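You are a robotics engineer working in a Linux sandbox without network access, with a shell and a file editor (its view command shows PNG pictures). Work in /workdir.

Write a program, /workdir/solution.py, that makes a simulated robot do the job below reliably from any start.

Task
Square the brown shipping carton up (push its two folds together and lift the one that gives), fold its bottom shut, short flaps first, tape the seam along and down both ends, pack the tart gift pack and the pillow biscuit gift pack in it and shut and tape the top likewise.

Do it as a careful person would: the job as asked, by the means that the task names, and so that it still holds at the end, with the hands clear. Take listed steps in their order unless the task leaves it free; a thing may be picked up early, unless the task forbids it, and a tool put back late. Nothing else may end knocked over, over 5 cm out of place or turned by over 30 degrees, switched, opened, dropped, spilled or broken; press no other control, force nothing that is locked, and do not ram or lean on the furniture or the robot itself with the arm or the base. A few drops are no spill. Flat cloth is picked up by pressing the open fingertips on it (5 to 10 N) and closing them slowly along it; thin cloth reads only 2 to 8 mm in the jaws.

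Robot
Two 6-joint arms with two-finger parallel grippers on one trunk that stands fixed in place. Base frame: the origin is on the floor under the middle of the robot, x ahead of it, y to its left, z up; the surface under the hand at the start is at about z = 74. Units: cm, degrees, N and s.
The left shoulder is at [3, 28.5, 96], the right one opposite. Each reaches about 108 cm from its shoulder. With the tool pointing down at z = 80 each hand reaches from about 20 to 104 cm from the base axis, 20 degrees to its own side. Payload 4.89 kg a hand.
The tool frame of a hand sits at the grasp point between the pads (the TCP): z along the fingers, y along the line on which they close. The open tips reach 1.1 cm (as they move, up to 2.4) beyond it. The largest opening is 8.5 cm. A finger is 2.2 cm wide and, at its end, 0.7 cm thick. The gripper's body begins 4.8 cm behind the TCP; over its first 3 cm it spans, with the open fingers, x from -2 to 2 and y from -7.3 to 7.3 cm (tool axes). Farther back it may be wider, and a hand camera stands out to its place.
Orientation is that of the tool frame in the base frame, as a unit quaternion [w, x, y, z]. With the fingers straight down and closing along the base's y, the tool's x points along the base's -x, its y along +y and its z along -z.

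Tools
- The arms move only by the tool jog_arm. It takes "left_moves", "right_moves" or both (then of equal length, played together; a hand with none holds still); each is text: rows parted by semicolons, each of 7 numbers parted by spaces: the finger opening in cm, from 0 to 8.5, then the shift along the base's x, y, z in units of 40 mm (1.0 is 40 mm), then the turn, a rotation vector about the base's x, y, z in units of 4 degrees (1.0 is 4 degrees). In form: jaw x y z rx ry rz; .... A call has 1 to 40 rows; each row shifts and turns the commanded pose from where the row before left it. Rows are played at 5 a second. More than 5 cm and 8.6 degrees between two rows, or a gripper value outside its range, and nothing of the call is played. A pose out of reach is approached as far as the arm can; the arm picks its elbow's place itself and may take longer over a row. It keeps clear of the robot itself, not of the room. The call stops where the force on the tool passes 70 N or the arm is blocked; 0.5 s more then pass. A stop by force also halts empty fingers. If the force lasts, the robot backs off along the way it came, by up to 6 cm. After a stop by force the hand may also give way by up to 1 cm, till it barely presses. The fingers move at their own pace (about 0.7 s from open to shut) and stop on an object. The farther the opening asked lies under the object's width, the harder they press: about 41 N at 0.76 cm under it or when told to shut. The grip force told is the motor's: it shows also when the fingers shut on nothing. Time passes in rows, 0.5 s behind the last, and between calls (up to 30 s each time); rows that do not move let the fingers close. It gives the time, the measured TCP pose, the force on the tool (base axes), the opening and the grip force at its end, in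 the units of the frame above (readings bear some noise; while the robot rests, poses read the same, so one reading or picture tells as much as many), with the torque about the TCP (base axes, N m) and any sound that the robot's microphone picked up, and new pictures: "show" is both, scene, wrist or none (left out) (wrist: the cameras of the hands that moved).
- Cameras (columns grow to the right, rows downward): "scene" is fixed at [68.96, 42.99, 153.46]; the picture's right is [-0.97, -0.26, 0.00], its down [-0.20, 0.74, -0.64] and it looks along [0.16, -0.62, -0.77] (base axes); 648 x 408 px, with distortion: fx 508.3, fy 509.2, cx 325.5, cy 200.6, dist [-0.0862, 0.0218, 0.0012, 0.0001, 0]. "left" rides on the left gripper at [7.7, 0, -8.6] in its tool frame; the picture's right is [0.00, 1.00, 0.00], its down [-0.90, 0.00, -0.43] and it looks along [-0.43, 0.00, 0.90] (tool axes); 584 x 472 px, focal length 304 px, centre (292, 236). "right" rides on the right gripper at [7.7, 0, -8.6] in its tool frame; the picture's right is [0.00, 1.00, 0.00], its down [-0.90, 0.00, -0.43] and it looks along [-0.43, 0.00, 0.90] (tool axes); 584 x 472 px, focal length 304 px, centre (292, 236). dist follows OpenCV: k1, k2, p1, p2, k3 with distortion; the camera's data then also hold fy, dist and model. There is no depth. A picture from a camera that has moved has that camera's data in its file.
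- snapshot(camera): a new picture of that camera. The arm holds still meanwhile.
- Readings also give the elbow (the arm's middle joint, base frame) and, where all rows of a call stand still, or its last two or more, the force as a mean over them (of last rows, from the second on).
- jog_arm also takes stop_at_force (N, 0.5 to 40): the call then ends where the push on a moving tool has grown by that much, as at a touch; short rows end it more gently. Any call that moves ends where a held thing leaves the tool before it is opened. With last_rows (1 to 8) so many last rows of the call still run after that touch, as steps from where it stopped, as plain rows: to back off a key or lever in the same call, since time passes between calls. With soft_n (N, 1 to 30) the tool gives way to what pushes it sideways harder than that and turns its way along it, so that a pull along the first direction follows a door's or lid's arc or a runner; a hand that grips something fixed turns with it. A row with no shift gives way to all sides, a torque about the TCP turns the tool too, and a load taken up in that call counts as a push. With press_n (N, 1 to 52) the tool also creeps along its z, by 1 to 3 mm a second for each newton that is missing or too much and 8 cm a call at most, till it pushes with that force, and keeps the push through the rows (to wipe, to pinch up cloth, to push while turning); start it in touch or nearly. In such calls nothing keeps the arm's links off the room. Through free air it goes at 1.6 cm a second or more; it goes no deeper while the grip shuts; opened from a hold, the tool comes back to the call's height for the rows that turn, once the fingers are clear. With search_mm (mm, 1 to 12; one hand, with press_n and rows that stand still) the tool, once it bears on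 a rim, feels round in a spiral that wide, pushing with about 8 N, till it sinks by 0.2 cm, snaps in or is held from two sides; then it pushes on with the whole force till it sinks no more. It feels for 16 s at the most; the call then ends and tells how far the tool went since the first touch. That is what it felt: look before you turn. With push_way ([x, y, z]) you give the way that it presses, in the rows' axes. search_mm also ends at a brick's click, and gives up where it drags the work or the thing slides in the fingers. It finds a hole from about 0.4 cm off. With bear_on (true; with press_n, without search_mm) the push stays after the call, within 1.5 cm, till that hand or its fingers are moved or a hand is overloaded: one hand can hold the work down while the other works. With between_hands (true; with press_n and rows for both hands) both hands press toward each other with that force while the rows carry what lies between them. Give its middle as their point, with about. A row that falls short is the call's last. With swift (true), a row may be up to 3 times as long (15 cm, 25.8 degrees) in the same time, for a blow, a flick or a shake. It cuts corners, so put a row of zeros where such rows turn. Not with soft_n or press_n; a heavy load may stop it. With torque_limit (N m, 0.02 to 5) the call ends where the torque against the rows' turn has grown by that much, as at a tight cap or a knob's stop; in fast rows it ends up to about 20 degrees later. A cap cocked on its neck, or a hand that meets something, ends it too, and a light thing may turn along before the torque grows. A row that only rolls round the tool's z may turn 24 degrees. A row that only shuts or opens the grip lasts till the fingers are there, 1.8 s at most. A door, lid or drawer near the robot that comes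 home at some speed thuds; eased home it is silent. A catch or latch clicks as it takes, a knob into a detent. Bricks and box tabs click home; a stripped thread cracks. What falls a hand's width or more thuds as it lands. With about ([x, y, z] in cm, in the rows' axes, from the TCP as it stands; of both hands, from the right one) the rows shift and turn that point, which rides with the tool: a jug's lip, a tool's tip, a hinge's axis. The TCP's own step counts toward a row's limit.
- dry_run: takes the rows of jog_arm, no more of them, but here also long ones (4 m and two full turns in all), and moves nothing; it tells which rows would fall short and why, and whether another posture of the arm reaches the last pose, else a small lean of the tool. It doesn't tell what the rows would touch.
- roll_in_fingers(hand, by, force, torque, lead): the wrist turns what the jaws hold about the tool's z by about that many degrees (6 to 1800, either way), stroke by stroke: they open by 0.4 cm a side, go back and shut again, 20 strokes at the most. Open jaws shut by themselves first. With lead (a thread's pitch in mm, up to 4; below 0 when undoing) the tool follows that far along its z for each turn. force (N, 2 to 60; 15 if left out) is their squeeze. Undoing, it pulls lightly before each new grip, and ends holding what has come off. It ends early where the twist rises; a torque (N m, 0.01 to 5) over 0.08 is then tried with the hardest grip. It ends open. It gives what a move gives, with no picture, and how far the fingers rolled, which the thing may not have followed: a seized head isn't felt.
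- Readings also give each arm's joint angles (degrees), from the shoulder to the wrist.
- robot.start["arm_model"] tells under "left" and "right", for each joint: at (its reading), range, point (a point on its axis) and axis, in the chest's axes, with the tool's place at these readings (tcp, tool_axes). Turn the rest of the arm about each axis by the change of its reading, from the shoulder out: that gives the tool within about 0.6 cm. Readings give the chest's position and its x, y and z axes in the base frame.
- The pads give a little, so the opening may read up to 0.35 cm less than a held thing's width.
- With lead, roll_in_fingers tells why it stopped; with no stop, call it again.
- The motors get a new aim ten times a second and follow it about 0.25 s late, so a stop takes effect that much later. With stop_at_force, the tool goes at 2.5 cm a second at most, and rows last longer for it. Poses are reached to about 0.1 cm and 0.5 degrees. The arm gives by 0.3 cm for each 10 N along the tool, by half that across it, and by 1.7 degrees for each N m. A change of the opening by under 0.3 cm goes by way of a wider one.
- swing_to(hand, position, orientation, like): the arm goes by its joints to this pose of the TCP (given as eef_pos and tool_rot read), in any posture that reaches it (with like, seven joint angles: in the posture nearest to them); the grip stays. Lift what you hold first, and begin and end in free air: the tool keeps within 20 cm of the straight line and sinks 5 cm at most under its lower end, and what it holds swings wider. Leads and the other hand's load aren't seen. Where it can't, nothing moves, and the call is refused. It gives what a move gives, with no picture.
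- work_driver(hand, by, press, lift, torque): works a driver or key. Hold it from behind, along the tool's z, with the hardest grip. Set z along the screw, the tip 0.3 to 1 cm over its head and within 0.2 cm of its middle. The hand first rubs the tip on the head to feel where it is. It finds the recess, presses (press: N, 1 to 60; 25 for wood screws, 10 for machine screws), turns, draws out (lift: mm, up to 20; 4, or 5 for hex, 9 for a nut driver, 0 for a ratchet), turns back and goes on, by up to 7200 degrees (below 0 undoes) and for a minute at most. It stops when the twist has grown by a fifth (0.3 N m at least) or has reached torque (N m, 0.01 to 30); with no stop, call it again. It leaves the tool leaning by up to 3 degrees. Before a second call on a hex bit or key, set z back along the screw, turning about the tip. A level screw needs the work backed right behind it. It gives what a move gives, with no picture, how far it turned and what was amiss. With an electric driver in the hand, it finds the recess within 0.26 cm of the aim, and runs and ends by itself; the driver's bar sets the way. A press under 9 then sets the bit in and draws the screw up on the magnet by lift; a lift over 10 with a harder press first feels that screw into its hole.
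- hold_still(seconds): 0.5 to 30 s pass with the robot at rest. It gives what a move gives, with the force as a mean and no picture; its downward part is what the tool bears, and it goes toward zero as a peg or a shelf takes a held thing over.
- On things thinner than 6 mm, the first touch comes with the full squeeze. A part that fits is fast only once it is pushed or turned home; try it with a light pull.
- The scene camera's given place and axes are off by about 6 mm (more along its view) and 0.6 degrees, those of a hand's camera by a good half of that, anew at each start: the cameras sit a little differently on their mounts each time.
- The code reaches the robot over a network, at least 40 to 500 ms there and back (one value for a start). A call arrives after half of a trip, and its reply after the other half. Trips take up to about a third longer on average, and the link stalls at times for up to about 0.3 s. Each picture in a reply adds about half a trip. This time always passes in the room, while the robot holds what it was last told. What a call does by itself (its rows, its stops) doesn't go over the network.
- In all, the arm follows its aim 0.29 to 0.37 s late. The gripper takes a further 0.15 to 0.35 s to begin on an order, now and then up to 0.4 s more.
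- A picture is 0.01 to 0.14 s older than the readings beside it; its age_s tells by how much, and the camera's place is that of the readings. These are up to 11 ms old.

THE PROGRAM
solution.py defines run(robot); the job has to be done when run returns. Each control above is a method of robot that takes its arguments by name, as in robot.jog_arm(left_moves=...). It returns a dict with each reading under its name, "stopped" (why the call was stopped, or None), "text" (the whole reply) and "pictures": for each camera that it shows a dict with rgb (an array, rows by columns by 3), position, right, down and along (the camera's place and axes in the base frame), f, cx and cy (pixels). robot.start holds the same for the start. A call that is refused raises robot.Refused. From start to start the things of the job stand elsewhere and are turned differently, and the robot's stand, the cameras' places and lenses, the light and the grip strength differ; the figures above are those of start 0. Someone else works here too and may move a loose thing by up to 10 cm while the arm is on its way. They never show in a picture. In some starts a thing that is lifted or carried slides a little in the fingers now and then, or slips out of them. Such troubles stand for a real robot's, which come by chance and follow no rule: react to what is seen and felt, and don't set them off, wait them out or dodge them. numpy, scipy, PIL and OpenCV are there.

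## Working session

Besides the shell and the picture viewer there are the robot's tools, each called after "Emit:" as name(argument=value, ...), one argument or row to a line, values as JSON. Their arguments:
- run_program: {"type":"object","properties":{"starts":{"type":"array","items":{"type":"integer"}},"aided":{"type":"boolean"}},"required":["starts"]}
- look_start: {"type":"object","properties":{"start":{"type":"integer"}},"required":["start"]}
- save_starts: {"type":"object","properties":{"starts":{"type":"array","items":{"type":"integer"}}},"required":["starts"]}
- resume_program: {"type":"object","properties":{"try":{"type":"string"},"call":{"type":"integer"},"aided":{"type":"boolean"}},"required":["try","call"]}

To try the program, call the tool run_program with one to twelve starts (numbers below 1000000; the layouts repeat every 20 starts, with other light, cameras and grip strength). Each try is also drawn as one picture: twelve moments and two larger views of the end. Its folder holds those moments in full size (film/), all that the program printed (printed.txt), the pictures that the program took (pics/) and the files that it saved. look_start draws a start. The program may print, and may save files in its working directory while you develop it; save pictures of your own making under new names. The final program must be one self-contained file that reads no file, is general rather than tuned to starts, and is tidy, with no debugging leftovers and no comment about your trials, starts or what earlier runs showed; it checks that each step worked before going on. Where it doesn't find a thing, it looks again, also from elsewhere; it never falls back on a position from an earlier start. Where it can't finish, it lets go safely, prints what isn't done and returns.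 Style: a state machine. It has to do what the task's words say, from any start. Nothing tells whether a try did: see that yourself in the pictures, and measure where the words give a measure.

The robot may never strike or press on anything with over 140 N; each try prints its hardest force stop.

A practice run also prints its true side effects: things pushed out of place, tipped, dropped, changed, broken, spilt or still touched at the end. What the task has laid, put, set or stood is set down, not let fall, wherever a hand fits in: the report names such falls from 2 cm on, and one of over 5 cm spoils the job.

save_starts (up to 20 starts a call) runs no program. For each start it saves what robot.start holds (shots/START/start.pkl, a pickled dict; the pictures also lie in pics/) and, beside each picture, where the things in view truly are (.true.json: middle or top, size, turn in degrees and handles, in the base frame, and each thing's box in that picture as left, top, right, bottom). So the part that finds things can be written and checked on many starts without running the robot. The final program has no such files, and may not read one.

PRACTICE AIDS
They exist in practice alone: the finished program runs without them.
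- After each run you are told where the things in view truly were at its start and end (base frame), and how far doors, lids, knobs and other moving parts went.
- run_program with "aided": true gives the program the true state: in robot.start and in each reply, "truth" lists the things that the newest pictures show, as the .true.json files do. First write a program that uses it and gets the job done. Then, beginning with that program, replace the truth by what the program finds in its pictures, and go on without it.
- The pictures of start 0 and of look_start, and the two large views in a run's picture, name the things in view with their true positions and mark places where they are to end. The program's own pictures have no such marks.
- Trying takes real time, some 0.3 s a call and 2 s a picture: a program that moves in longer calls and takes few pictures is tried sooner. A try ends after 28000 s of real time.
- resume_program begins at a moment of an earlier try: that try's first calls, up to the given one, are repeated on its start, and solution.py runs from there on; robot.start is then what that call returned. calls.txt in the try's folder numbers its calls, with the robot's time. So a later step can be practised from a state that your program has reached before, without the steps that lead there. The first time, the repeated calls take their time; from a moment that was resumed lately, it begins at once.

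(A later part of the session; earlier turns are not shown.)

View /workdir/v/m.png

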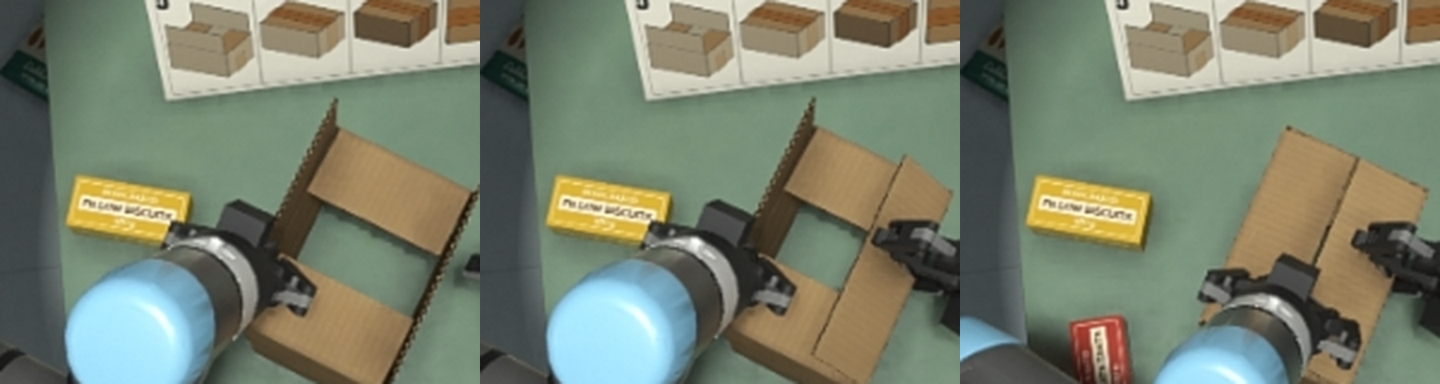

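```bash
cd /workdir/dev; wc -l src/*.py *.py; cat src/10_base.py src/20_rig.py
```

```text
   131 src/10_base.py
   188 src/20_rig.py
    54 src/30_carton.py
    10 src/40_eyes.py
    72 src/45_roller.py
   545 src/50_job.py
    68 aid.py
    11 build.py
    44 cam.py
    62 e1.py
    90 e2.py
    28 e3.py
    19 e4.py
    18 e5.py
    47 fake.py
     3 keys.py
    54 kin.py
    22 layouts.py
    84 lib.py
    21 map.py
     5 mkkeys.py
    13 mont.py
    12 sees.py
    25 t1.py
    13 t2.py
    41 t3.py
    31 t4.py
    80 truth.py
    19 x1.py
    22 x2.py
    18 x3.py
    24 x4.py
    22 x5.py
    28 x6.py
  1924 total
import itertools

import cv2
import numpy as np
from scipy import ndimage, optimize
from scipy.spatial.transform import Rotation

# ---------------------------------------------------------------- sizes (cm)

TABLE = 74.0                        # height of the table top
LONG, SHORT = 20.0, 14.0            # the carton's walls, from fold to fold
BOARD = 0.35
FLAP = 7.15
LONG_HINGE, SHORT_HINGE = 5.05, 4.65    # the flaps' creases, from the middle of the walls
PACK = np.array([12.5, 5.6, 3.8])
ROLLER = 1.35                       # radius of the tape gun's roller
TAPE_WIDTH = 4.8
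TAPE_END = 5.0                      # how far the tape goes down each end
FINGER = 1.1                        # half the width of a finger


# ---------------------------------------------------------------- geometry

X, Y, Z = np.eye(3)
HANDS = ("left", "right")
SIDE = {"left": 1, "right": -1}


def vec(*values):
    return np.array(values, float)


def unit(v):
    return np.asarray(v, float) / np.linalg.norm(v)


def sin(degrees):
    return np.sin(np.radians(degrees))


def cos(degrees):
    return np.cos(np.radians(degrees))


def wrap(degrees, period=360.0):
    return (degrees + period / 2) % period - period / 2


def shift(*v):
    """A pose (4 x 4) that only shifts."""
    m = np.eye(4)
    m[:3, 3] = v[0] if len(v) == 1 else v
    return m


def turn(axis, degrees):
    """A pose that only turns about a unit axis."""
    x, y, z = axis
    cross = np.array([[0, -z, y], [z, 0, -x], [-y, x, 0]])
    m = np.eye(4)
    m[:3, :3] += sin(degrees) * cross + (1 - cos(degrees)) * cross @ cross
    return m


def facing(z, x):
    """The turn whose z axis is z and whose x axis is as near to x as can be."""
    z = unit(z)
    x = unit(x - z * np.dot(x, z))
    m = np.eye(4)
    m[:3, :3] = np.stack([x, np.cross(z, x), z], 1)
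    return m


def level(x, y, z, yaw):
    return shift(x, y, z) @ turn(Z, yaw)


def place(pose, points):
    return np.asarray(points, float) @ pose[:3, :3].T + pose[:3, 3]


def inverse(pose):
    return np.linalg.inv(pose)


def heading(pose):
    return np.degrees(np.arctan2(pose[1, 0], pose[0, 0]))


def between(a, b):
    """Shift and rotation vector (degrees) that lead from pose a to pose b."""
    return b[:3, 3] - a[:3, 3], np.degrees(Rotation.from_matrix(b[:3, :3] @ a[:3, :3].T).as_rotvec())


def blend(a, b, part):
    d, w = between(a, b)
    m = a.copy()
    m[:3, :3] = Rotation.from_rotvec(np.radians(w * part)).as_matrix() @ a[:3, :3]
    m[:3, 3] += d * part
    return m


def steps(first, last, longest):
    """Evenly spaced values after first, up to and including last."""
    return np.linspace(first, last, max(1, int(np.ceil(abs(last - first) / longest - 1e-6))) + 1)[1:]


def lean(toward, degrees, camera):
    """The turn of a tool that points down, its body leaning toward a level direction."""
    return facing(-Z * cos(degrees) - unit(toward) * sin(degrees), camera)


def tip_reach(jaw):
    """How far the fingertips stand beyond the tool's centre point."""
    return float(np.interp(jaw, [0, 2, 4, 5, 6, 7, 8.5], [2.36, 2.35, 2.2, 2.08, 1.9, 1.65, 1.12]))


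def tip(point, orientation, jaw, x=0.0, y=0.0):
    """The tool pose that puts the spot (x, y) of the fingertips' end on a point."""
    return shift(point) @ orientation @ shift(-x, -y, -tip_reach(jaw))


def each(poses):
    """A list of {hand: pose} as {hand: list of poses}."""
    return {hand: [p[hand] for p in poses] for hand in poses[0]}


def raised(poses, by):
    return {hand: shift(0, 0, by) @ pose for hand, pose in poses.items()}


# ---------------------------------------------------------------- the two arms

FOLDED_ELBOW, FOLDED_WRIST = 158, 148     # beyond these angles an arm meets itself


class Trouble(Exception):
    """A step did not work."""


class Dropped(Trouble):
    """A held thing has left the fingers."""


class Moved(Trouble):
    """A thing is no longer where it was seen."""


class Arm:
    """One arm's chain of joints, to foresee what it can reach."""

    def __init__(self, model, chest):
        self.at = np.array(model["at"], float)
        self.low, self.high = np.array(model["range"], float).T
        self.points = np.array(model["point"], float) + chest
        self.axes = np.array(model["axis"], float)
        self.tool = shift(np.array(model["tcp"]) + chest)
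        self.tool[:3, :3] = np.array(model["tool_axes"]).T

    def forward(self, angles):
        """The tool's pose, and a point on each joint's axis and that axis."""
        m, points, axes = np.eye(4), [], []
        for point, axis, by in zip(self.points, self.axes, angles - self.at):
            points.append(place(m, point))
            axes.append(m[:3, :3] @ axis)
            m = m @ shift(point) @ turn(axis, by) @ shift(-point)
        return m @ self.tool, np.array(points), np.array(axes)

    def solve(self, goal):
        """Joint angles for a tool pose in the arm's usual posture, and by how much they miss it."""
        angles = self.at.copy()
        for _ in range(60):
            pose, points, axes = self.forward(angles)
            d, w = between(pose, goal)
            miss = np.r_[d, 20 * np.radians(w)]
            if np.linalg.norm(miss) < 0.05:
                break
            slope = np.vstack([np.cross(axes, pose[:3, 3] - points).T, 20 * axes.T])
            step = np.degrees(np.linalg.solve(slope.T @ slope + np.eye(len(angles)), slope.T @ miss))
            angles += step * min(1, 12 / np.abs(step[:-1]).max())
            angles[:-1] = np.clip(angles[:-1], self.low[:-1], self.high[:-1])
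        angles[-1] = wrap(angles[-1])
        return angles, np.linalg.norm(miss)

    def spare(self, goal):
        """Degrees left to the nearest joint stop or to a stretched elbow; below 0 if out of reach."""
        angles, miss = self.solve(goal)
        room = np.minimum(angles - self.low, self.high - angles)
        room[3] = min(angles[3] - 14, FOLDED_ELBOW - angles[3])
        room[5] = FOLDED_WRIST - angles[5]
        return -miss if miss > 0.1 else room[self.high > self.low].min()

    def within_reach(self, pose):
        """The pose, leant and then drawn toward the shoulder as far as it takes to keep the elbow bent."""
        inward = unit((self.points[0] - pose[:3, 3]) * [1, 1, 0])
        for count in range(18):
            angles, miss = self.solve(pose)
            if miss < 0.1 and angles[3] > 25:
                break
            if count < 6:
                pose = shift(pose[:3, 3]) @ turn(np.cross(Z, inward), 4) @ shift(-pose[:3, 3]) @ pose
            else:
                pose = shift(1.5 * inward) @ pose
        return pose


class Rig:
    """Moves the hands through poses and keeps the newest readings."""

    def __init__(self, robot):
        self.robot = robot
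        self.now = robot.start
        self.arms = {h: Arm(self.now["arm_model"][h], vec(*self.now["chest position"])) for h in HANDS}
        self.aim = {h: self.pose(h) for h in HANDS}
        self.jaw = {h: min(8.5, self.width(h)) for h in HANDS}
        self.holds = dict.fromkeys(HANDS)       # what each hand carries
        self.heard = ""

    def pose(self, hand):
        w, x, y, z = self.now[hand + "_tool_rot"]
        m = shift(self.now[hand + "_eef_pos"])
        m[:3, :3] = Rotation.from_quat([x, y, z, w]).as_matrix()
        return m

    def force(self, hand):
        return vec(*self.now.get(hand + "_mean force", self.now[hand + "_wrist_force"]))

    def width(self, hand):
        return float(self.now[hand + "_gripper_width"])

    def move(self, left=None, right=None, jaw=None, step=3.0, swing=6.0, rest=0, **options):
        """Goes through a pose or a list of poses with one hand or both; tells why it stopped, if it did.

        jaw is one opening for the moving hands, or one for each by name. step (cm) and swing
        (degrees) are the longest row; rest rows stand still at the end.
        """
        ways = {h: [w] if isinstance(w, np.ndarray) else list(w)
                for h, w in zip(HANDS, (left, right)) if w is not None}
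        if jaw is not None:
            self.jaw.update(jaw if isinstance(jaw, dict) else {h: jaw for h in ways})
        at = {h: self.aim[h] for h in ways}
        rows = []
        for i in range(max(len(w) for w in ways.values())):
            to = {h: w[min(i, len(w) - 1)] for h, w in ways.items()}
            gaps = [between(at[h], to[h]) for h in ways]
            count = max(max(np.linalg.norm(d) / step, np.linalg.norm(w) / swing) for d, w in gaps)
            parts = steps(0, 1, 1 / max(count, 1))
            rows += [{h: blend(at[h], to[h], part) for h in ways} for part in parts]
            at = to
        rows += [at] * rest
        for batch in np.array_split(rows, (len(rows) + 39) // 40):
            stopped = self._play(batch, options)
            if stopped:
                return stopped
        return None

    def _play(self, rows, options):
        moves = {}
        for hand in rows[0]:
            lines = []
            for row in rows:
                d, w = between(self.aim[hand], row[hand])
                lines.append(" ".join("%.5f" % v for v in (self.jaw[hand], *(d / 4), *(w / 4))))
                self.aim[hand] = row[hand]
            moves[hand + "_moves"] = "; ".join(lines)
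        self.now = self.robot.jog_arm(**moves, **options)
        self.heard += " ".join(line for line in self.now["text"].split("\n") if line.startswith("heard"))
        stopped = self.now["stopped"] or ("out of reach" if "out of reach" in self.now["text"] else None)
        if stopped:
            self.aim = {h: self.pose(h) for h in HANDS}
        for hand in HANDS:
            if self.holds[hand] and stopped and "left the tool" in stopped and hand + " hand" in stopped:
                thing, self.holds[hand] = self.holds[hand], None
                raise Dropped("the %s has left the fingers" % thing)
        return stopped

    def go(self, left=None, right=None, **options):
        """A move that has to get through."""
        stopped = self.move(left, right, **options)
        if stopped:
            raise Trouble("a move was " + stopped.split(";")[0])

    def way(self, hand, goal, height):
        """Up, across at a height and down again, rolling the way that the wrist's stops allow."""
        start = self.aim[hand]
        roll = self.now[hand + "_joint angles"][-1] - self.arms[hand].solve(goal)[0][-1]
        roll *= -np.sign(self.arms[hand].axes[-1] @ self.arms[hand].tool[:3, 2])
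        first, last = (shift(0, 0, max(0, height - p[2, 3])) @ p for p in (start, goal))
        parts = np.linspace(0, 1, 5)
        poses = [blend(first, last @ turn(Z, -roll), t) @ turn(Z, roll * t) for t in parts]
        return [self.arms[hand].within_reach(pose) for pose in poses] + [goal]

    def follow(self, ways, **options):
        """Goes through {hand: poses}; goes on where empty fingers lost touch or a pose on the way was out of reach."""
        for _ in range(5):
            stopped = self.move(**ways, **options)
            if not stopped:
                return
            if "left the tool" not in stopped and "out of reach" not in stopped:
                break
            gaps = sum(np.array([np.linalg.norm((p - self.aim[h]) * [20, 20, 20, 1]) for p in way]) for h, way in ways.items())
            first = min(int(np.argmin(gaps)) + ("out of reach" in stopped), len(gaps) - 1)
            ways = {h: way[first:] for h, way in ways.items()}
        raise Trouble("a move was " + stopped.split(";")[0])

    def travel(self, goals, height=0.0, jaw=None):
        self.follow({h: self.way(h, goal, height) for h, goal in goals.items()}, jaw=jaw, step=4.0, swing=8.0)

    def touch(self, hand, goal, force=3.0, step=0.3):
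        """Creeps toward a pose; tells whether something was met on the way."""
        return bool(self.move(**{hand: goal}, stop_at_force=force, step=step))

    def grip(self, hands, jaw, rest=6):
        self.move(**{h: self.aim[h] for h in hands}, jaw=jaw, rest=rest)

    def wait(self, seconds):
        self.now = self.robot.hold_still(seconds=seconds)
```

```bash
cd /workdir/dev; cat src/30_carton.py src/40_eyes.py src/45_roller.py
```

```text
# ---------------------------------------------------------------- the carton's shape

CORNERS = np.array(list(itertools.product((-1, 1), repeat=3)), float)


class Carton:
    """Four walls and eight flaps.

    The frame sits in the middle of the tube: x along the long walls, z toward the bottom end.
    angle is that between the walls (2 flat, 90 square). flaps[end][wall] is how far a flap is
    folded in; end 0 is the bottom, walls 0 and 1 are the short ones, 2 and 3 the long ones.
    """

    def __init__(self, pose, angle=90.0, flaps=None):
        self.pose = pose
        self.angle = angle
        self.flaps = np.zeros((2, 4)) if flaps is None else np.array(flaps, float)

    def wall(self, index):
        """A wall's frame in the middle of its board: x along it, y outward, z toward the bottom."""
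        along = vec(cos(self.angle), sin(self.angle), 0) * SHORT / 2
        middle = (-X * LONG / 2, X * LONG / 2, -along, along)[index]
        yaw = (self.angle, self.angle + 180, 180, 0)[index]
        return self.pose @ shift(middle) @ turn(Z, yaw) @ shift(0, BOARD / 2, 0)

    def boards(self):
        """The eight corners of each wall and flap, as an array of 12 x 8 x 3."""
        boards = []
        for index in range(4):
            frame = self.wall(index)
            width, hinge = (SHORT, SHORT_HINGE) if index < 2 else (LONG, LONG_HINGE)
            boards.append(place(frame, CORNERS * [width / 2, BOARD / 2, hinge]))
            for end, sign in enumerate((1, -1)):
                flap = frame @ shift(0, 0, sign * hinge) @ turn(X, sign * self.flaps[end, index])
                boards.append(place(flap @ shift(0, 0, sign * FLAP / 2), CORNERS * [width / 2 - 0.2, BOARD / 2, FLAP / 2]))
        return np.array(boards)

    def posed(self, pose):
        return Carton(pose, self.angle, self.flaps)

    def resting(self, gap=0.0):
        """The same carton, moved up or down till it is that far above the table."""
        return self.posed(shift(0, 0, TABLE + gap - self.boards()[..., 2].min()) @ self.pose)

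    def footing(self):
        """A level frame in the middle of a standing carton, x along the seam and away from the robot."""
        return level(*self.pose[:3, 3], wrap(heading(self.pose), 180))


def lying(x, y, yaw, angle):
    """A carton that lies on a long wall; yaw is the direction of the fold that gives."""
    return Carton(level(x, y, 0, yaw) @ turn(X, 90), angle).resting()


# ---------------------------------------------------------------- seeing

class Eyes:
    def __init__(self, robot):
        self.robot = robot

    def picture(self, camera):
        return self.robot.snapshot(camera=camera)["pictures"][camera]


# ---------------------------------------------------------------- guiding the tape gun

# The tape gun's frame: the origin in the roller, x along the handle toward the roller, y toward the roll.
GUN_MIDDLE = vec(-13.95, 4.9, 0)
GUN_GRIP = shift(-20.3, 3.1, 0) @ facing(X - Z, -X - Z)
GUN_UPRIGHT = facing(-Y, -Z)
GUN_HEADING = -8                    # the lying gun is taken and laid at this heading or less, to clear the wall
END = LONG / 2 + BOARD + ROLLER     # where the roller is on an end wall
FAR_TILT, NEAR_TILT = -30, 66       # the handle's tilt toward the robot at the two ends
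WALL_PUSH, SEAM_PUSH = 5.6, 7.5     # N


class Roller:
    """Rolls the held tape gun over the carton by feel.

    A spot is (x, z, tilt): the roller's place along the seam and above it, and the handle's tilt.
    """

    def __init__(self, rig, carton):
        self.rig = rig
        self.frame = carton.footing() @ shift(0, 0, LONG_HINGE + BOARD / 2)
        self.grip = GUN_GRIP
        self.off = np.zeros(3)      # by how much the faces were felt elsewhere than they were seen
        self.weight = np.zeros(3)

    def hand(self, x, z, tilt):
        return self.frame @ shift(vec(x, 0, z) + self.off) @ turn(Y, -tilt) @ GUN_UPRIGHT @ self.grip

    def pressing(self, spot, push):
        """The hand aimed as far beyond a spot as the arm gives under a push."""
        pose = self.hand(*spot)
        force = self.frame[:3, :3] @ push
        lever = (pose @ inverse(self.grip))[:3, 3] - pose[:3, 3]
        return shift(0.03 * force + 3.6e-4 * np.cross(np.cross(lever, force), lever)) @ pose

    def hover(self, spots, **options):
        self.rig.go(right=[self.hand(*spot) for spot in spots], **options)

    def press(self, spots, push):
        """Rolls through spots; tells how much of the push is felt at the last."""
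        rig = self.rig
        rig.heard = ""
        rig.go(right=[self.pressing(spot, push) for spot in spots], step=0.5, swing=3, rest=3)
        felt = (self.weight - rig.force("right")) @ self.frame[:3, :3]
        print("roll", np.round(spots[-1], 1), felt.round(1), self.off.round(2), rig.heard[7:], rig.width("right"), "T%.2f" % np.linalg.norm(rig.now["right_torque"]))
        return felt @ unit(push)

    def roll(self, spots, push):
        """Rolls through spots and corrects the aim till the push is felt at the last."""
        way, force = unit(push), np.linalg.norm(push)
        give = np.linalg.norm(self.pressing(spots[-1], way)[:3, 3] - self.hand(*spots[-1])[:3, 3])
        for _ in range(10):
            felt = self.press(spots, push)
            spots = spots[-1:]
            self.off += way * 0.7 * give * (force - felt)
            if felt > 0.8 * force:
                return
        raise Trouble("the roller does not meet the carton")

    def roll_off(self, spots, push):
        """Rolls on till the roller runs over an edge; gives the spot where it did."""
        for spot in spots:
            if self.press([spot], push) < 1.5:
                return spot
        raise Trouble("the carton's edge was not felt")

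    def along_seam(self, *stops):
        for first, last in zip(stops, stops[1:]):
            self.roll([(x, ROLLER, np.interp(-x, [-9, 1, 9], [-10, 0, NEAR_TILT])) for x in steps(first, last, 0.5)],
                      -SEAM_PUSH * Z)
```

```bash
cd /workdir/dev; sed -n 1,420p src/50_job.py
```

```text
# ---------------------------------------------------------------- the job

PACKS = ("tart", "pillow")
PACK_GRIP = 1.2         # height of the grip above the middle of a pack
HOLD_AT, HOLD_LEAN, HOLD_JAW = -5.5, 26, 4.6    # the left hand on the long flaps: place along the seam, lean, opening


def viewpoint(target, toward, degrees, distance):
    """The tool pose from which a hand's camera sees a point, clear of its own fingers."""
    orientation = lean(toward, degrees, toward)
    eye = vec(*target) - distance * place(orientation, [-sin(12), 0, cos(12)])
    return shift(eye) @ orientation @ shift(-7.7, 0, 8.6)


class Job:
    def __init__(self, robot):
        self.rig = Rig(robot)
        self.eyes = Eyes(robot)
        self.table = None       # near edge of the table, level with the tape gun
        self.gun = None
        self.roller = None
        self.carton = None
        self.packs = {}
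        self.end = 0            # the end of the carton that is being shut: 0 bottom, 1 top
        self.to_pack = list(PACKS)

    # ------------------------------------------------------------ looking

    def look_at_carton(self):
        guess = self.carton
        tall = guess.angle > 15
        target = guess.pose[:3, 3]
        goals = {"left": viewpoint(target, vec(-0.3, 1, 0), 35 if tall else 25, 44),
                 "right": viewpoint(target, vec(-1, -0.9, 0), 30 if tall else 20, 44)}
        self.rig.travel(goals, height=guess.boards()[..., 2].max() + 6, jaw=8.5)
        self.carton = self.eyes.carton([self.eyes.picture(h) for h in HANDS], guess)
        return self.carton

    def glance(self, hands=HANDS):
        """Makes sure from close by that the carton is still where it was seen."""
        seen = self.eyes.carton([self.eyes.picture(h) for h in hands], self.carton, close=True)
        d, w = between(self.carton.pose, seen.pose)
        if np.linalg.norm(d) > 1.2 or np.linalg.norm(w) > 6:
            self.carton = seen
            raise Moved("the carton has been moved")

    def survey(self):
        goals = {"left": viewpoint((80, -2, TABLE), vec(-1, 0.7, 0), 22, 55),
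                 "right": viewpoint((76, -36, TABLE), vec(-1, 0, 0), 15, 55)}
        self.rig.travel(goals, height=108, jaw=8.5)
        pictures = [self.eyes.picture(c) for c in (*HANDS, "scene")]
        self.table, self.gun, self.carton, self.packs = self.eyes.everything(pictures)
        return "lay out"

    # ------------------------------------------------------------ squaring the carton up

    def flat_frame(self):
        return level(*self.carton.pose[:2, 3], TABLE, heading(self.carton.pose))

    def lay_out(self):
        """Slides the flat carton to where both folds are free, the one that gives to the right."""
        goal = vec(self.table[0] + 5, self.table[1] + 24.5, -90)
        for _ in range(6):
            self.look_at_carton()
            now = vec(*self.carton.pose[:2, 3], heading(self.carton.pose))
            way = goal - now
            way[2] = wrap(way[2])
            if np.all(np.abs(way) < [1.5, 0.9, 3]):
                return "open"
            way[2] = np.clip(way[2], -48, 48)
            self.slide(now, way)
        raise Trouble("the flat carton would not slide into place")

    def slide(self, now, way):
        rig = self.rig
        spots = {h: place(turn(Z, -now[2] - way[2] / 2), [-1.5, 7.5 * SIDE[h], 0]) for h in HANDS}
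        leans = {"left": lean(vec(-0.75, 0.66, 0), 30, -X), "right": lean(vec(-0.5, -1, 0), 5, -X)}

        def hands(at, depth):
            frame = level(at[0], at[1], TABLE, at[2])
            return {h: tip(place(frame, spots[h]) + depth[h] * Z, leans[h], 0) for h in HANDS}

        above = hands(now, {"left": 2.7, "right": 2.4})
        rig.travel(above, height=TABLE + 14, jaw=0)
        self.glance()
        for hand in HANDS:
            if not rig.touch(hand, shift(0, 0, -2.6) @ above[hand]):
                raise Trouble("the flat carton was not felt under the fingers")
        zero = hands(now, dict.fromkeys(HANDS, 0))
        depth = {h: rig.aim[h][2, 3] - zero[h][2, 3] - 0.45 for h in HANDS}
        rig.go(**hands(now, depth), rest=2)
        rig.go(**each([hands(at, depth) for at in self.clear_slide(now, way)]), step=1.0, rest=2)
        rig.go(**raised(rig.aim, 6))
        self.carton = lying(*(now + way), self.carton.angle)

    def clear_slide(self, now, way):
        """The order of shifting and turning that keeps the flat carton farthest from the other things."""
        things = [(place(self.gun, [-10.2, 6.05, 0]), 5.8)] + [(place(self.gun, [x, 3.1, 0]), 1.7) for x in (-28, -22)]
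        things += [(place(p, [x, 0, 0]), 2.8) for p in self.packs.values() for x in (-4, 0, 4)]
        parts = steps(0, 1, 0.125)
        ways = [[now + way * t for t in steps(0, 1, 0.05)]]
        for order in itertools.permutations(np.diag(way)):
            ways.append([now + sum(order[:i]) + order[i] * t for i in range(3) for t in parts])

        def crowding(poses):
            worst = 0.0
            for x, y, yaw in poses:
                frame = inverse(level(x, y, 0, yaw))
                for point, radius in things:
                    gap = np.linalg.norm(np.maximum(np.abs(place(frame, point)[:2]) - [17.2, 12.2], 0))
                    worst = max(worst, radius - gap)
            return round(worst, 1)

        return min(ways, key=crowding)

    def open(self):
        """Pushes the two folds together and lifts the right one till the walls stand square."""
        rig = self.rig
        flat = self.flat_frame()
        across, jaw, fold = flat[:3, 0], 5.0, (LONG + SHORT) / 2

        def left(x, degrees=0.0):
            point = place(flat, [x, 0, 0.15 + 2 * FINGER * sin(degrees)])
            return tip(point, lean(-across, degrees, -across), jaw, x=-FINGER)

        def right(x, z=0.84):
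            return tip(place(flat, [x, 0, z]), lean(across, 18, across), jaw, x=-FINGER)

        beside = {"left": left(-fold - 1.1), "right": right(fold + 1.3)}
        rig.travel(raised(beside, 7), height=TABLE + 16, jaw=jaw)
        rig.go(**raised(beside, 3), step=1.5)
        self.glance()
        rig.go(**raised(beside, 1.5), step=1.5)
        if rig.move(**beside, step=0.4, stop_at_force=4):
            raise Trouble("a finger met something beside the folds")
        rig.go(left=left(-fold), step=0.5)
        if not rig.touch("right", right(fold - 2), force=5, step=0.15):
            raise Trouble("the folds were not felt")
        met = (place(rig.aim["right"], [-FINGER, 0, tip_reach(jaw)]) - flat[:3, 3]) @ across
        if abs(met - fold) > 0.7:
            raise Trouble("the folds were not where they were seen")
        rig.move(left=left(-fold), right=[right(met - 0.5), right(met - 0.6, 2.4), right(met - 1.2, 2.5)],
                 step=0.3, rest=3)

        carry = vec(max(71.0, self.table[0] + 5), self.table[1] + 24.5, TABLE) - flat[:3, 3]

        def pinch(angle, carried):
            degrees = np.interp(angle, [45, 80], [0, 26])
            height = 0.15 + 2 * FINGER * sin(degrees)
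            out = BOARD * sin(angle) if height < 0.6 else (BOARD - (height - BOARD) * cos(angle)) / sin(angle)
            squeeze = np.interp(angle, [8, 25, 45, 90], [1.1, 0.7, 0.4, 0.25])
            x = met - SHORT * (1 - cos(angle)) - squeeze * cos(angle / 2)
            z = BOARD + SHORT * sin(angle) - 0.8 * squeeze * sin(angle / 2)
            return {"left": shift(carry * carried) @ left(-fold - out, degrees), "right": shift(carry * carried) @ right(x, z)}

        rig.move(**each([pinch(a, 0) for a in steps(9, 24, 3)]), rest=2)
        if rig.force("left") @ across < -30:
            raise Trouble("the folds did not give")
        rig.follow(each([pinch(a, 0) for a in steps(24, 45, 3)] + [pinch(45, t) for t in steps(0, 1, 0.1)]))
        rig.follow(each([pinch(a, 1) for a in steps(45, 90, 3)]), rest=20)
        rig.follow(each([pinch(a, 1) for a in steps(90, 45, 3)]))
        rig.move(left=shift(Z - 1.5 * across) @ rig.aim["left"], right=shift(2.5 * across) @ rig.aim["right"],
                 jaw=jaw + 0.6, step=0.5)
        self.carton = lying(*place(shift(carry) @ flat, [-SHORT / 2 * (1 - cos(45)), 0, 0])[:2], heading(flat), 45)
        return "stand"

    @staticmethod
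    def flap_grips(carton, bends=(22, 0)):
        """The hands on the two short bottom flaps, each bent by some degrees toward the left wall's side."""
        grips = {}
        for index, (hand, along, slant) in enumerate((("left", 1.0, 40), ("right", -2.0, 36))):
            wall = carton.wall(index) @ turn(Z, -90 * SIDE[hand])
            grips[hand] = (wall @ shift(0, along, SHORT_HINGE) @ turn(Y, -bends[index]) @ shift(0, 0, FLAP - 1.3)
                           @ facing(-Z * cos(slant) - Y * sin(slant), -Y))
        return grips

    def stand(self):
        """Takes the tube by its short bottom flaps, creases it square and stands it bottom up."""
        rig = self.rig
        carton = self.look_at_carton()
        if carton.angle < 15:
            raise Trouble("the carton is still flat")
        grips = self.flap_grips(carton)
        astride = {"left": shift(-1.8 * carton.wall(0)[:3, 1]) @ grips["left"], "right": grips["right"]}
        rig.travel({h: astride[h] @ shift(0, 0, -5.5) for h in HANDS}, height=TABLE + 22, jaw=4.6)
        self.glance()
        rig.go(**astride, step=1.5)
        rig.grip(["right"], 0)
        rig.go(left=grips["left"], step=0.6)
        rig.grip(["left"], 0)
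        self.check_flap_grips()

        held = lying(carton.pose[0, 3], self.table[1] + 31, -90, 90).resting(2).pose
        self.carry([Carton(blend(carton.pose, held, t), carton.angle + (90 - carton.angle) * t).resting(2 * t ** 0.5)
                    for t in steps(0, 1, 0.1)])
        self.carry([Carton(held, a) for a in steps(90, 136, 5)], rest=35)
        self.carry([Carton(held, a) for a in steps(136, 90, 5)])

        stood = Carton(self.near_place(-29)).resting()
        rig.go(**each([self.flap_grips(Carton(blend(held, stood.pose, t)).resting(2 - t), (22 + 8 * t, 25 * t))
                       for t in steps(0, 1, 0.05)]))
        self.check_flap_grips()
        rig.go(**self.flap_grips(stood, (30, 25)), step=0.4)
        grips = self.flap_grips(stood, (15, 12))
        rig.go(**grips, rest=2)
        rig.grip(["right"], 4)
        rig.go(right=[grips["right"] @ shift(0, 0, -5), shift(0, -12, 8) @ grips["right"] @ shift(0, 0, -5)])
        rig.go(left=self.flap_grips(stood, (-6, 0))["left"], swing=4)
        rig.grip(["left"], 4)
        rig.go(left=rig.aim["left"] @ shift(0, 0, -8))
        self.carton = stood
        return "align"

    def work_place(self, height=0.0):
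        """Where the carton is taped: turned the more, the harder its far end is to reach with the gun."""
        x, y = max(66.0, self.table[0] + 8), self.table[1] + 31.5
        return level(x, y, height, -27 - 0.6 * (x - 66) + 0.4 * (y + 8))

    def near_place(self, yaw):
        """Where the carton is stood up and packed."""
        return level(max(66.0, self.table[0] + 5), self.table[1] + 31.5, 0, yaw)

    def carry(self, cartons, rest=0):
        self.rig.go(**each([self.flap_grips(c) for c in cartons]), rest=rest)
        self.check_flap_grips()

    def check_flap_grips(self):
        if not all(0.15 < self.rig.width(h) < 0.9 for h in HANDS):
            raise Trouble("a short flap is not in the fingers")

    # ------------------------------------------------------------ shutting an end

    def align(self):
        """Brings a standing carton back to the work place if it is far from it."""
        d, w = between(self.look_at_carton().footing(), self.work_place(self.carton.pose[2, 3]))
        if np.linalg.norm(d) < 4.5 and abs(w[2]) < 36:
            return "fold short"
        self.draw_into_place()
        self.rig.grip(["left"], 4)
        self.rig.go(left=self.rig.aim["left"] @ shift(0, 0, -7), jaw=4.6)
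        return "align"

    def draw_into_place(self):
        """The left hand pinches the left long flap and slides the carton to where the tape gun reaches both ends."""
        rig, carton = self.rig, self.carton
        frame = carton.footing()
        goal = self.work_place(frame[2, 3])
        index = max((2, 3), key=lambda i: carton.wall(i)[:3, 1] @ frame[:3, 1])

        def grip(at, bent):
            hinge = at @ shift(HOLD_AT, (SHORT + BOARD) / 2, LONG_HINGE)
            return hinge @ turn(X, bent) @ tip((FLAP - 2.9) * Z, lean(-X, HOLD_LEAN, -X), 0, x=FINGER)

        first = grip(frame, carton.flaps[self.end, index])
        rig.travel({"left": first @ shift(0, 0, -5)}, height=frame[2, 3] + LONG_HINGE + FLAP + 5, jaw=HOLD_JAW)
        self.glance(["left"])
        rig.go(left=first, step=1.5)
        rig.grip(["left"], 0)
        if not 0.15 < rig.width("left") < 0.9:
            raise Trouble("the long flap is not in the fingers")
        aim = goal
        for _ in range(3):
            rig.go(left=[grip(blend(frame, aim, t), 0) for t in np.linspace(0, 1, 6)], step=1.0, swing=4, rest=2)
            guess = carton.posed(goal @ inverse(carton.footing()) @ carton.pose)
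            guess.flaps[self.end, index] = 0
            self.carton = self.eyes.carton([self.eyes.picture(h) for h in HANDS], guess)
            d, w = between(self.carton.footing(), goal)
            if np.linalg.norm(d) < 1.2 and abs(w[2]) < 2.5:
                return
            frame, aim = aim, shift(d * min(1, 2 / np.linalg.norm(d))) @ aim @ turn(Z, np.clip(w[2], -8, 8))

    def fold_short(self):
        """Folds both short flaps in, well beyond level, till they stay down."""
        rig = self.rig
        frame = self.carton.footing() @ shift(0, 0, SHORT_HINGE)

        def hands(angle):
            poses = {}
            for hand, sign, degrees, camera in (("left", -1, 21, -X), ("right", 1, 4, X - 0.3 * Y)):
                point = vec(sign * (LONG / 2 - 5.3 * sin(angle) + BOARD * cos(angle)), sign * 1.2,
                            5.3 * cos(angle) + BOARD * sin(angle))
                edge = FINGER * np.clip((angle - 90 - degrees) / 10, -1, 1)
                poses[hand] = frame @ tip(point, turn(X, 8 * sign) @ lean(sign * X, degrees, camera), 0, x=edge)
            return poses

        deepest = (145, 138)[self.end]
        rig.travel(raised(hands(-22), 5), height=frame[2, 3] + FLAP + 6, jaw=0)
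        self.glance()
        rig.go(**hands(-22))
        rig.go(**each([hands(a) for a in steps(-22, deepest, 6)]), rest=3)
        rig.wait(20)
        rig.go(**each([hands(a) for a in steps(deepest, 115, 8)]))
        rig.go(**raised(rig.aim, 14))
        self.carton.flaps[self.end, :2] = 88
        return "fold long"

    def fold_long(self):
        """Folds the long flaps down, one hand always holding; the left ends up astride the seam."""
        rig = self.rig
        self.look_at_carton()
        self.draw_into_place()
        frame = self.carton.footing() @ shift(0, 0, LONG_HINGE)

        def on_flap(sign, angle, radius, x):
            return vec(x, sign * ((SHORT + BOARD) / 2 - radius * sin(angle) + BOARD / 2 * cos(angle)),
                       radius * cos(angle) + BOARD / 2 * sin(angle))

        def left(angle):
            point = on_flap(1, angle, np.interp(angle, [20, 70], [5.8, 4.5]), HOLD_AT)
            return frame @ tip(point, lean(-X, HOLD_LEAN, -X), HOLD_JAW, x=FINGER, y=HOLD_JAW / 2)

        def right(angle):
            """One finger folds the flap; the other ends up against the wall and keeps the carton from sliding."""
            point = on_flap(-1, angle, np.interp(angle, [0, 55], [5.8, 4.0]), 1.5)
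            return frame @ tip(point, lean(-Y, 35, X), 5.3, y=-np.interp(angle, [45, 65], [3.35, 2.65]))

        first = self.carton.flaps[self.end, 2:].min() - 14
        rig.travel({"right": right(first)}, height=frame[2, 3] + FLAP + 8, jaw=5.3)
        rig.follow({"right": [right(a) for a in steps(first, 98, 5)]}, rest=2)
        rig.grip(["left"], HOLD_JAW)
        rig.follow({"left": [left(a) for a in (0, *steps(0, 96, 5))]}, step=1.0, rest=3)
        print("held", rig.force("left"), rig.force("right"))
        rig.follow({"right": [rig.aim["right"] @ shift(0, 0, -4), shift(0, -8, 12) @ rig.aim["right"]]}, jaw=6, rest=2)
        self.carton.flaps[self.end] = 90
        rig.travel({"right": viewpoint(self.carton.pose[:3, 3], vec(-0.3, -1, 0), 25, 40)}, jaw=8.5)
        self.carton = self.eyes.carton([self.eyes.picture(h) for h in HANDS], self.carton)
        return "take gun"

    # ------------------------------------------------------------ taping

    def take_gun(self):
        rig = self.rig
        middle = place(self.gun, [-14, 4, 0])
        rig.travel({"right": viewpoint(middle, vec(-1, 0.25, 0), 8, 36)}, height=rig.aim["right"][2, 3], jaw=7)
        self.gun = self.eyes.gun([self.eyes.picture("right")], self.gun)
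        grip = self.gun_grip()
        rig.travel({"right": shift(0, 0, 7) @ grip})
        seen, self.gun = self.gun, self.eyes.gun([self.eyes.picture("right")], self.gun)
        if np.linalg.norm(seen[:3, 3] - self.gun[:3, 3]) > 1.2:
            raise Moved("the tape gun has been moved")
        rig.go(right=grip, step=1.5)
        rig.grip(["right"], 0, rest=8)
        if not 1.8 < rig.width("right") < 2.9:
            raise Trouble("the tape gun's handle is not in the fingers")
        rig.holds["right"] = "tape gun"
        rig.go(right=[shift(0, 0, 3) @ grip, shift(-3, 6, 22) @ grip])
        return "tape far end"

    def gun_grip(self):
        """The hand on the handle of the lying gun, swung a little away from the wall."""
        grip = self.gun @ GUN_GRIP
        swing = np.clip(GUN_HEADING - heading(self.gun), -10, 0)
        return shift(grip[:3, 3]) @ turn(Z, swing) @ shift(-grip[:3, 3]) @ grip

    def tape_far_end(self):
        """Starts the strip on the far wall and rolls it up over the edge."""
        rig = self.rig
        roller = self.roller = Roller(rig, self.carton)
        rig.travel({"right": roller.hand(5, 6, 0)}, height=rig.aim["right"][2, 3])
        rig.go(right=roller.hand(4, 3.2, 0), rest=4)
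        held = self.eyes.held_gun(self.eyes.picture("left"), rig.pose("right") @ inverse(GUN_GRIP), self.carton)
        roller.grip = inverse(held) @ rig.pose("right")
        print("grip", rig.now["right_grip_force"], between(GUN_GRIP, roller.grip))
        roller.off[0] = 0.8
        roller.hover([(END + 0.6, 2.8, 0), (END + 0.8, -1, -10), (END + 0.3, -TAPE_END, FAR_TILT)], step=1.5, rest=4)
        roller.weight = rig.force("right")
        for z in (-TAPE_END, -3, -1.1):
            roller.roll([(END, z, FAR_TILT)], -WALL_PUSH * X)
        edge = roller.roll_off([(END, z, FAR_TILT) for z in np.arange(-0.3, 4, 0.45)], -WALL_PUSH * X)
        roller.off[2] += edge[1] - 0.8
        roller.hover([(END - 0.6, 1.7, FAR_TILT + 8), (9.9, 1.9, -10)], step=0.5)
        roller.roll([(9.9, ROLLER, -10)], -SEAM_PUSH * Z)
        return "tape seam"

    def tape_seam(self):
        """Rolls the strip along the seam; once it holds the flaps, the left hand makes way."""
        rig, roller = self.rig, self.roller
        roller.along_seam(9.9, 7.5, 5, 2.5)
        aside = roller.frame @ tip(vec(-2, 5.3, 0), lean(Y - 0.35 * X, 35, Y - 0.35 * X), 5.2, x=FINGER)
        lifted = shift(0, 0, 2.5) @ rig.aim["left"]
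        rig.go(left=[lifted, shift(roller.frame[:3, :3] @ vec(-2, 7, 1)) @ lifted, shift(0, 0, 2) @ aside], jaw=5.2)
        rig.go(left=shift(0, 0, -0.55) @ aside, step=0.5, rest=2)
        roller.along_seam(2.5, -1, -4, -6.5, -9)
        return "tape near end"

    def tape_near_end(self):
        """Rolls the strip over the near edge and down the wall, and cuts it."""
        rig, roller = self.rig, self.roller
        edge = roller.roll_off([(x, ROLLER, NEAR_TILT) for x in np.arange(-10, -15, -0.5)], -SEAM_PUSH * Z)
        roller.off[0] += edge[0] + 11.45
        roller.hover([(-END - 0.6, 0.5, NEAR_TILT), (-END - 0.6, -1.6, NEAR_TILT)], step=0.5)
        for z in (-1.6, -3.2, -TAPE_END):
            roller.roll([(-END, z, NEAR_TILT)], WALL_PUSH * X)
        roller.hover([(-END, -TAPE_END, 30)], swing=3)
        roller.hover([(-END - 4, -TAPE_END, 30), (-END - 9, -2, 30)], step=1.0)
        rig.go(left=shift(0, 0, 4) @ rig.aim["left"], jaw=6, step=1.0)
        return "put gun back"

    def put_gun_back(self):
        rig = self.rig
        rig.travel({"left": viewpoint(self.carton.pose[:3, 3], vec(-0.3, 1, 0), 35, 44)})
        swing = heading(self.gun_grip() @ inverse(GUN_GRIP)) - heading(self.gun)
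        self.gun = self.gun @ shift(GUN_MIDDLE) @ turn(Z, swing) @ shift(-GUN_MIDDLE)
        grip = self.gun @ GUN_GRIP
        rig.go(right=shift(0, -8, 4) @ rig.aim["right"])
        rig.travel({"right": shift(0, 0, 3) @ grip}, height=TABLE + 32)
        rig.touch("right", shift(0, 0, -1) @ grip, force=3)
        rig.holds["right"] = None
        rig.grip(["right"], 7)
        rig.go(right=shift(0, 0, 10) @ rig.aim["right"], step=1.5)
        return "check seam"

    def check_seam(self):
        self.look_at_carton()
        return "turn over" if self.end == 0 else "finish"

    # ------------------------------------------------------------ turning over and packing

    def turn_over(self):
        """Clamps the long walls between the hands and rolls the carton over by a quarter."""
```

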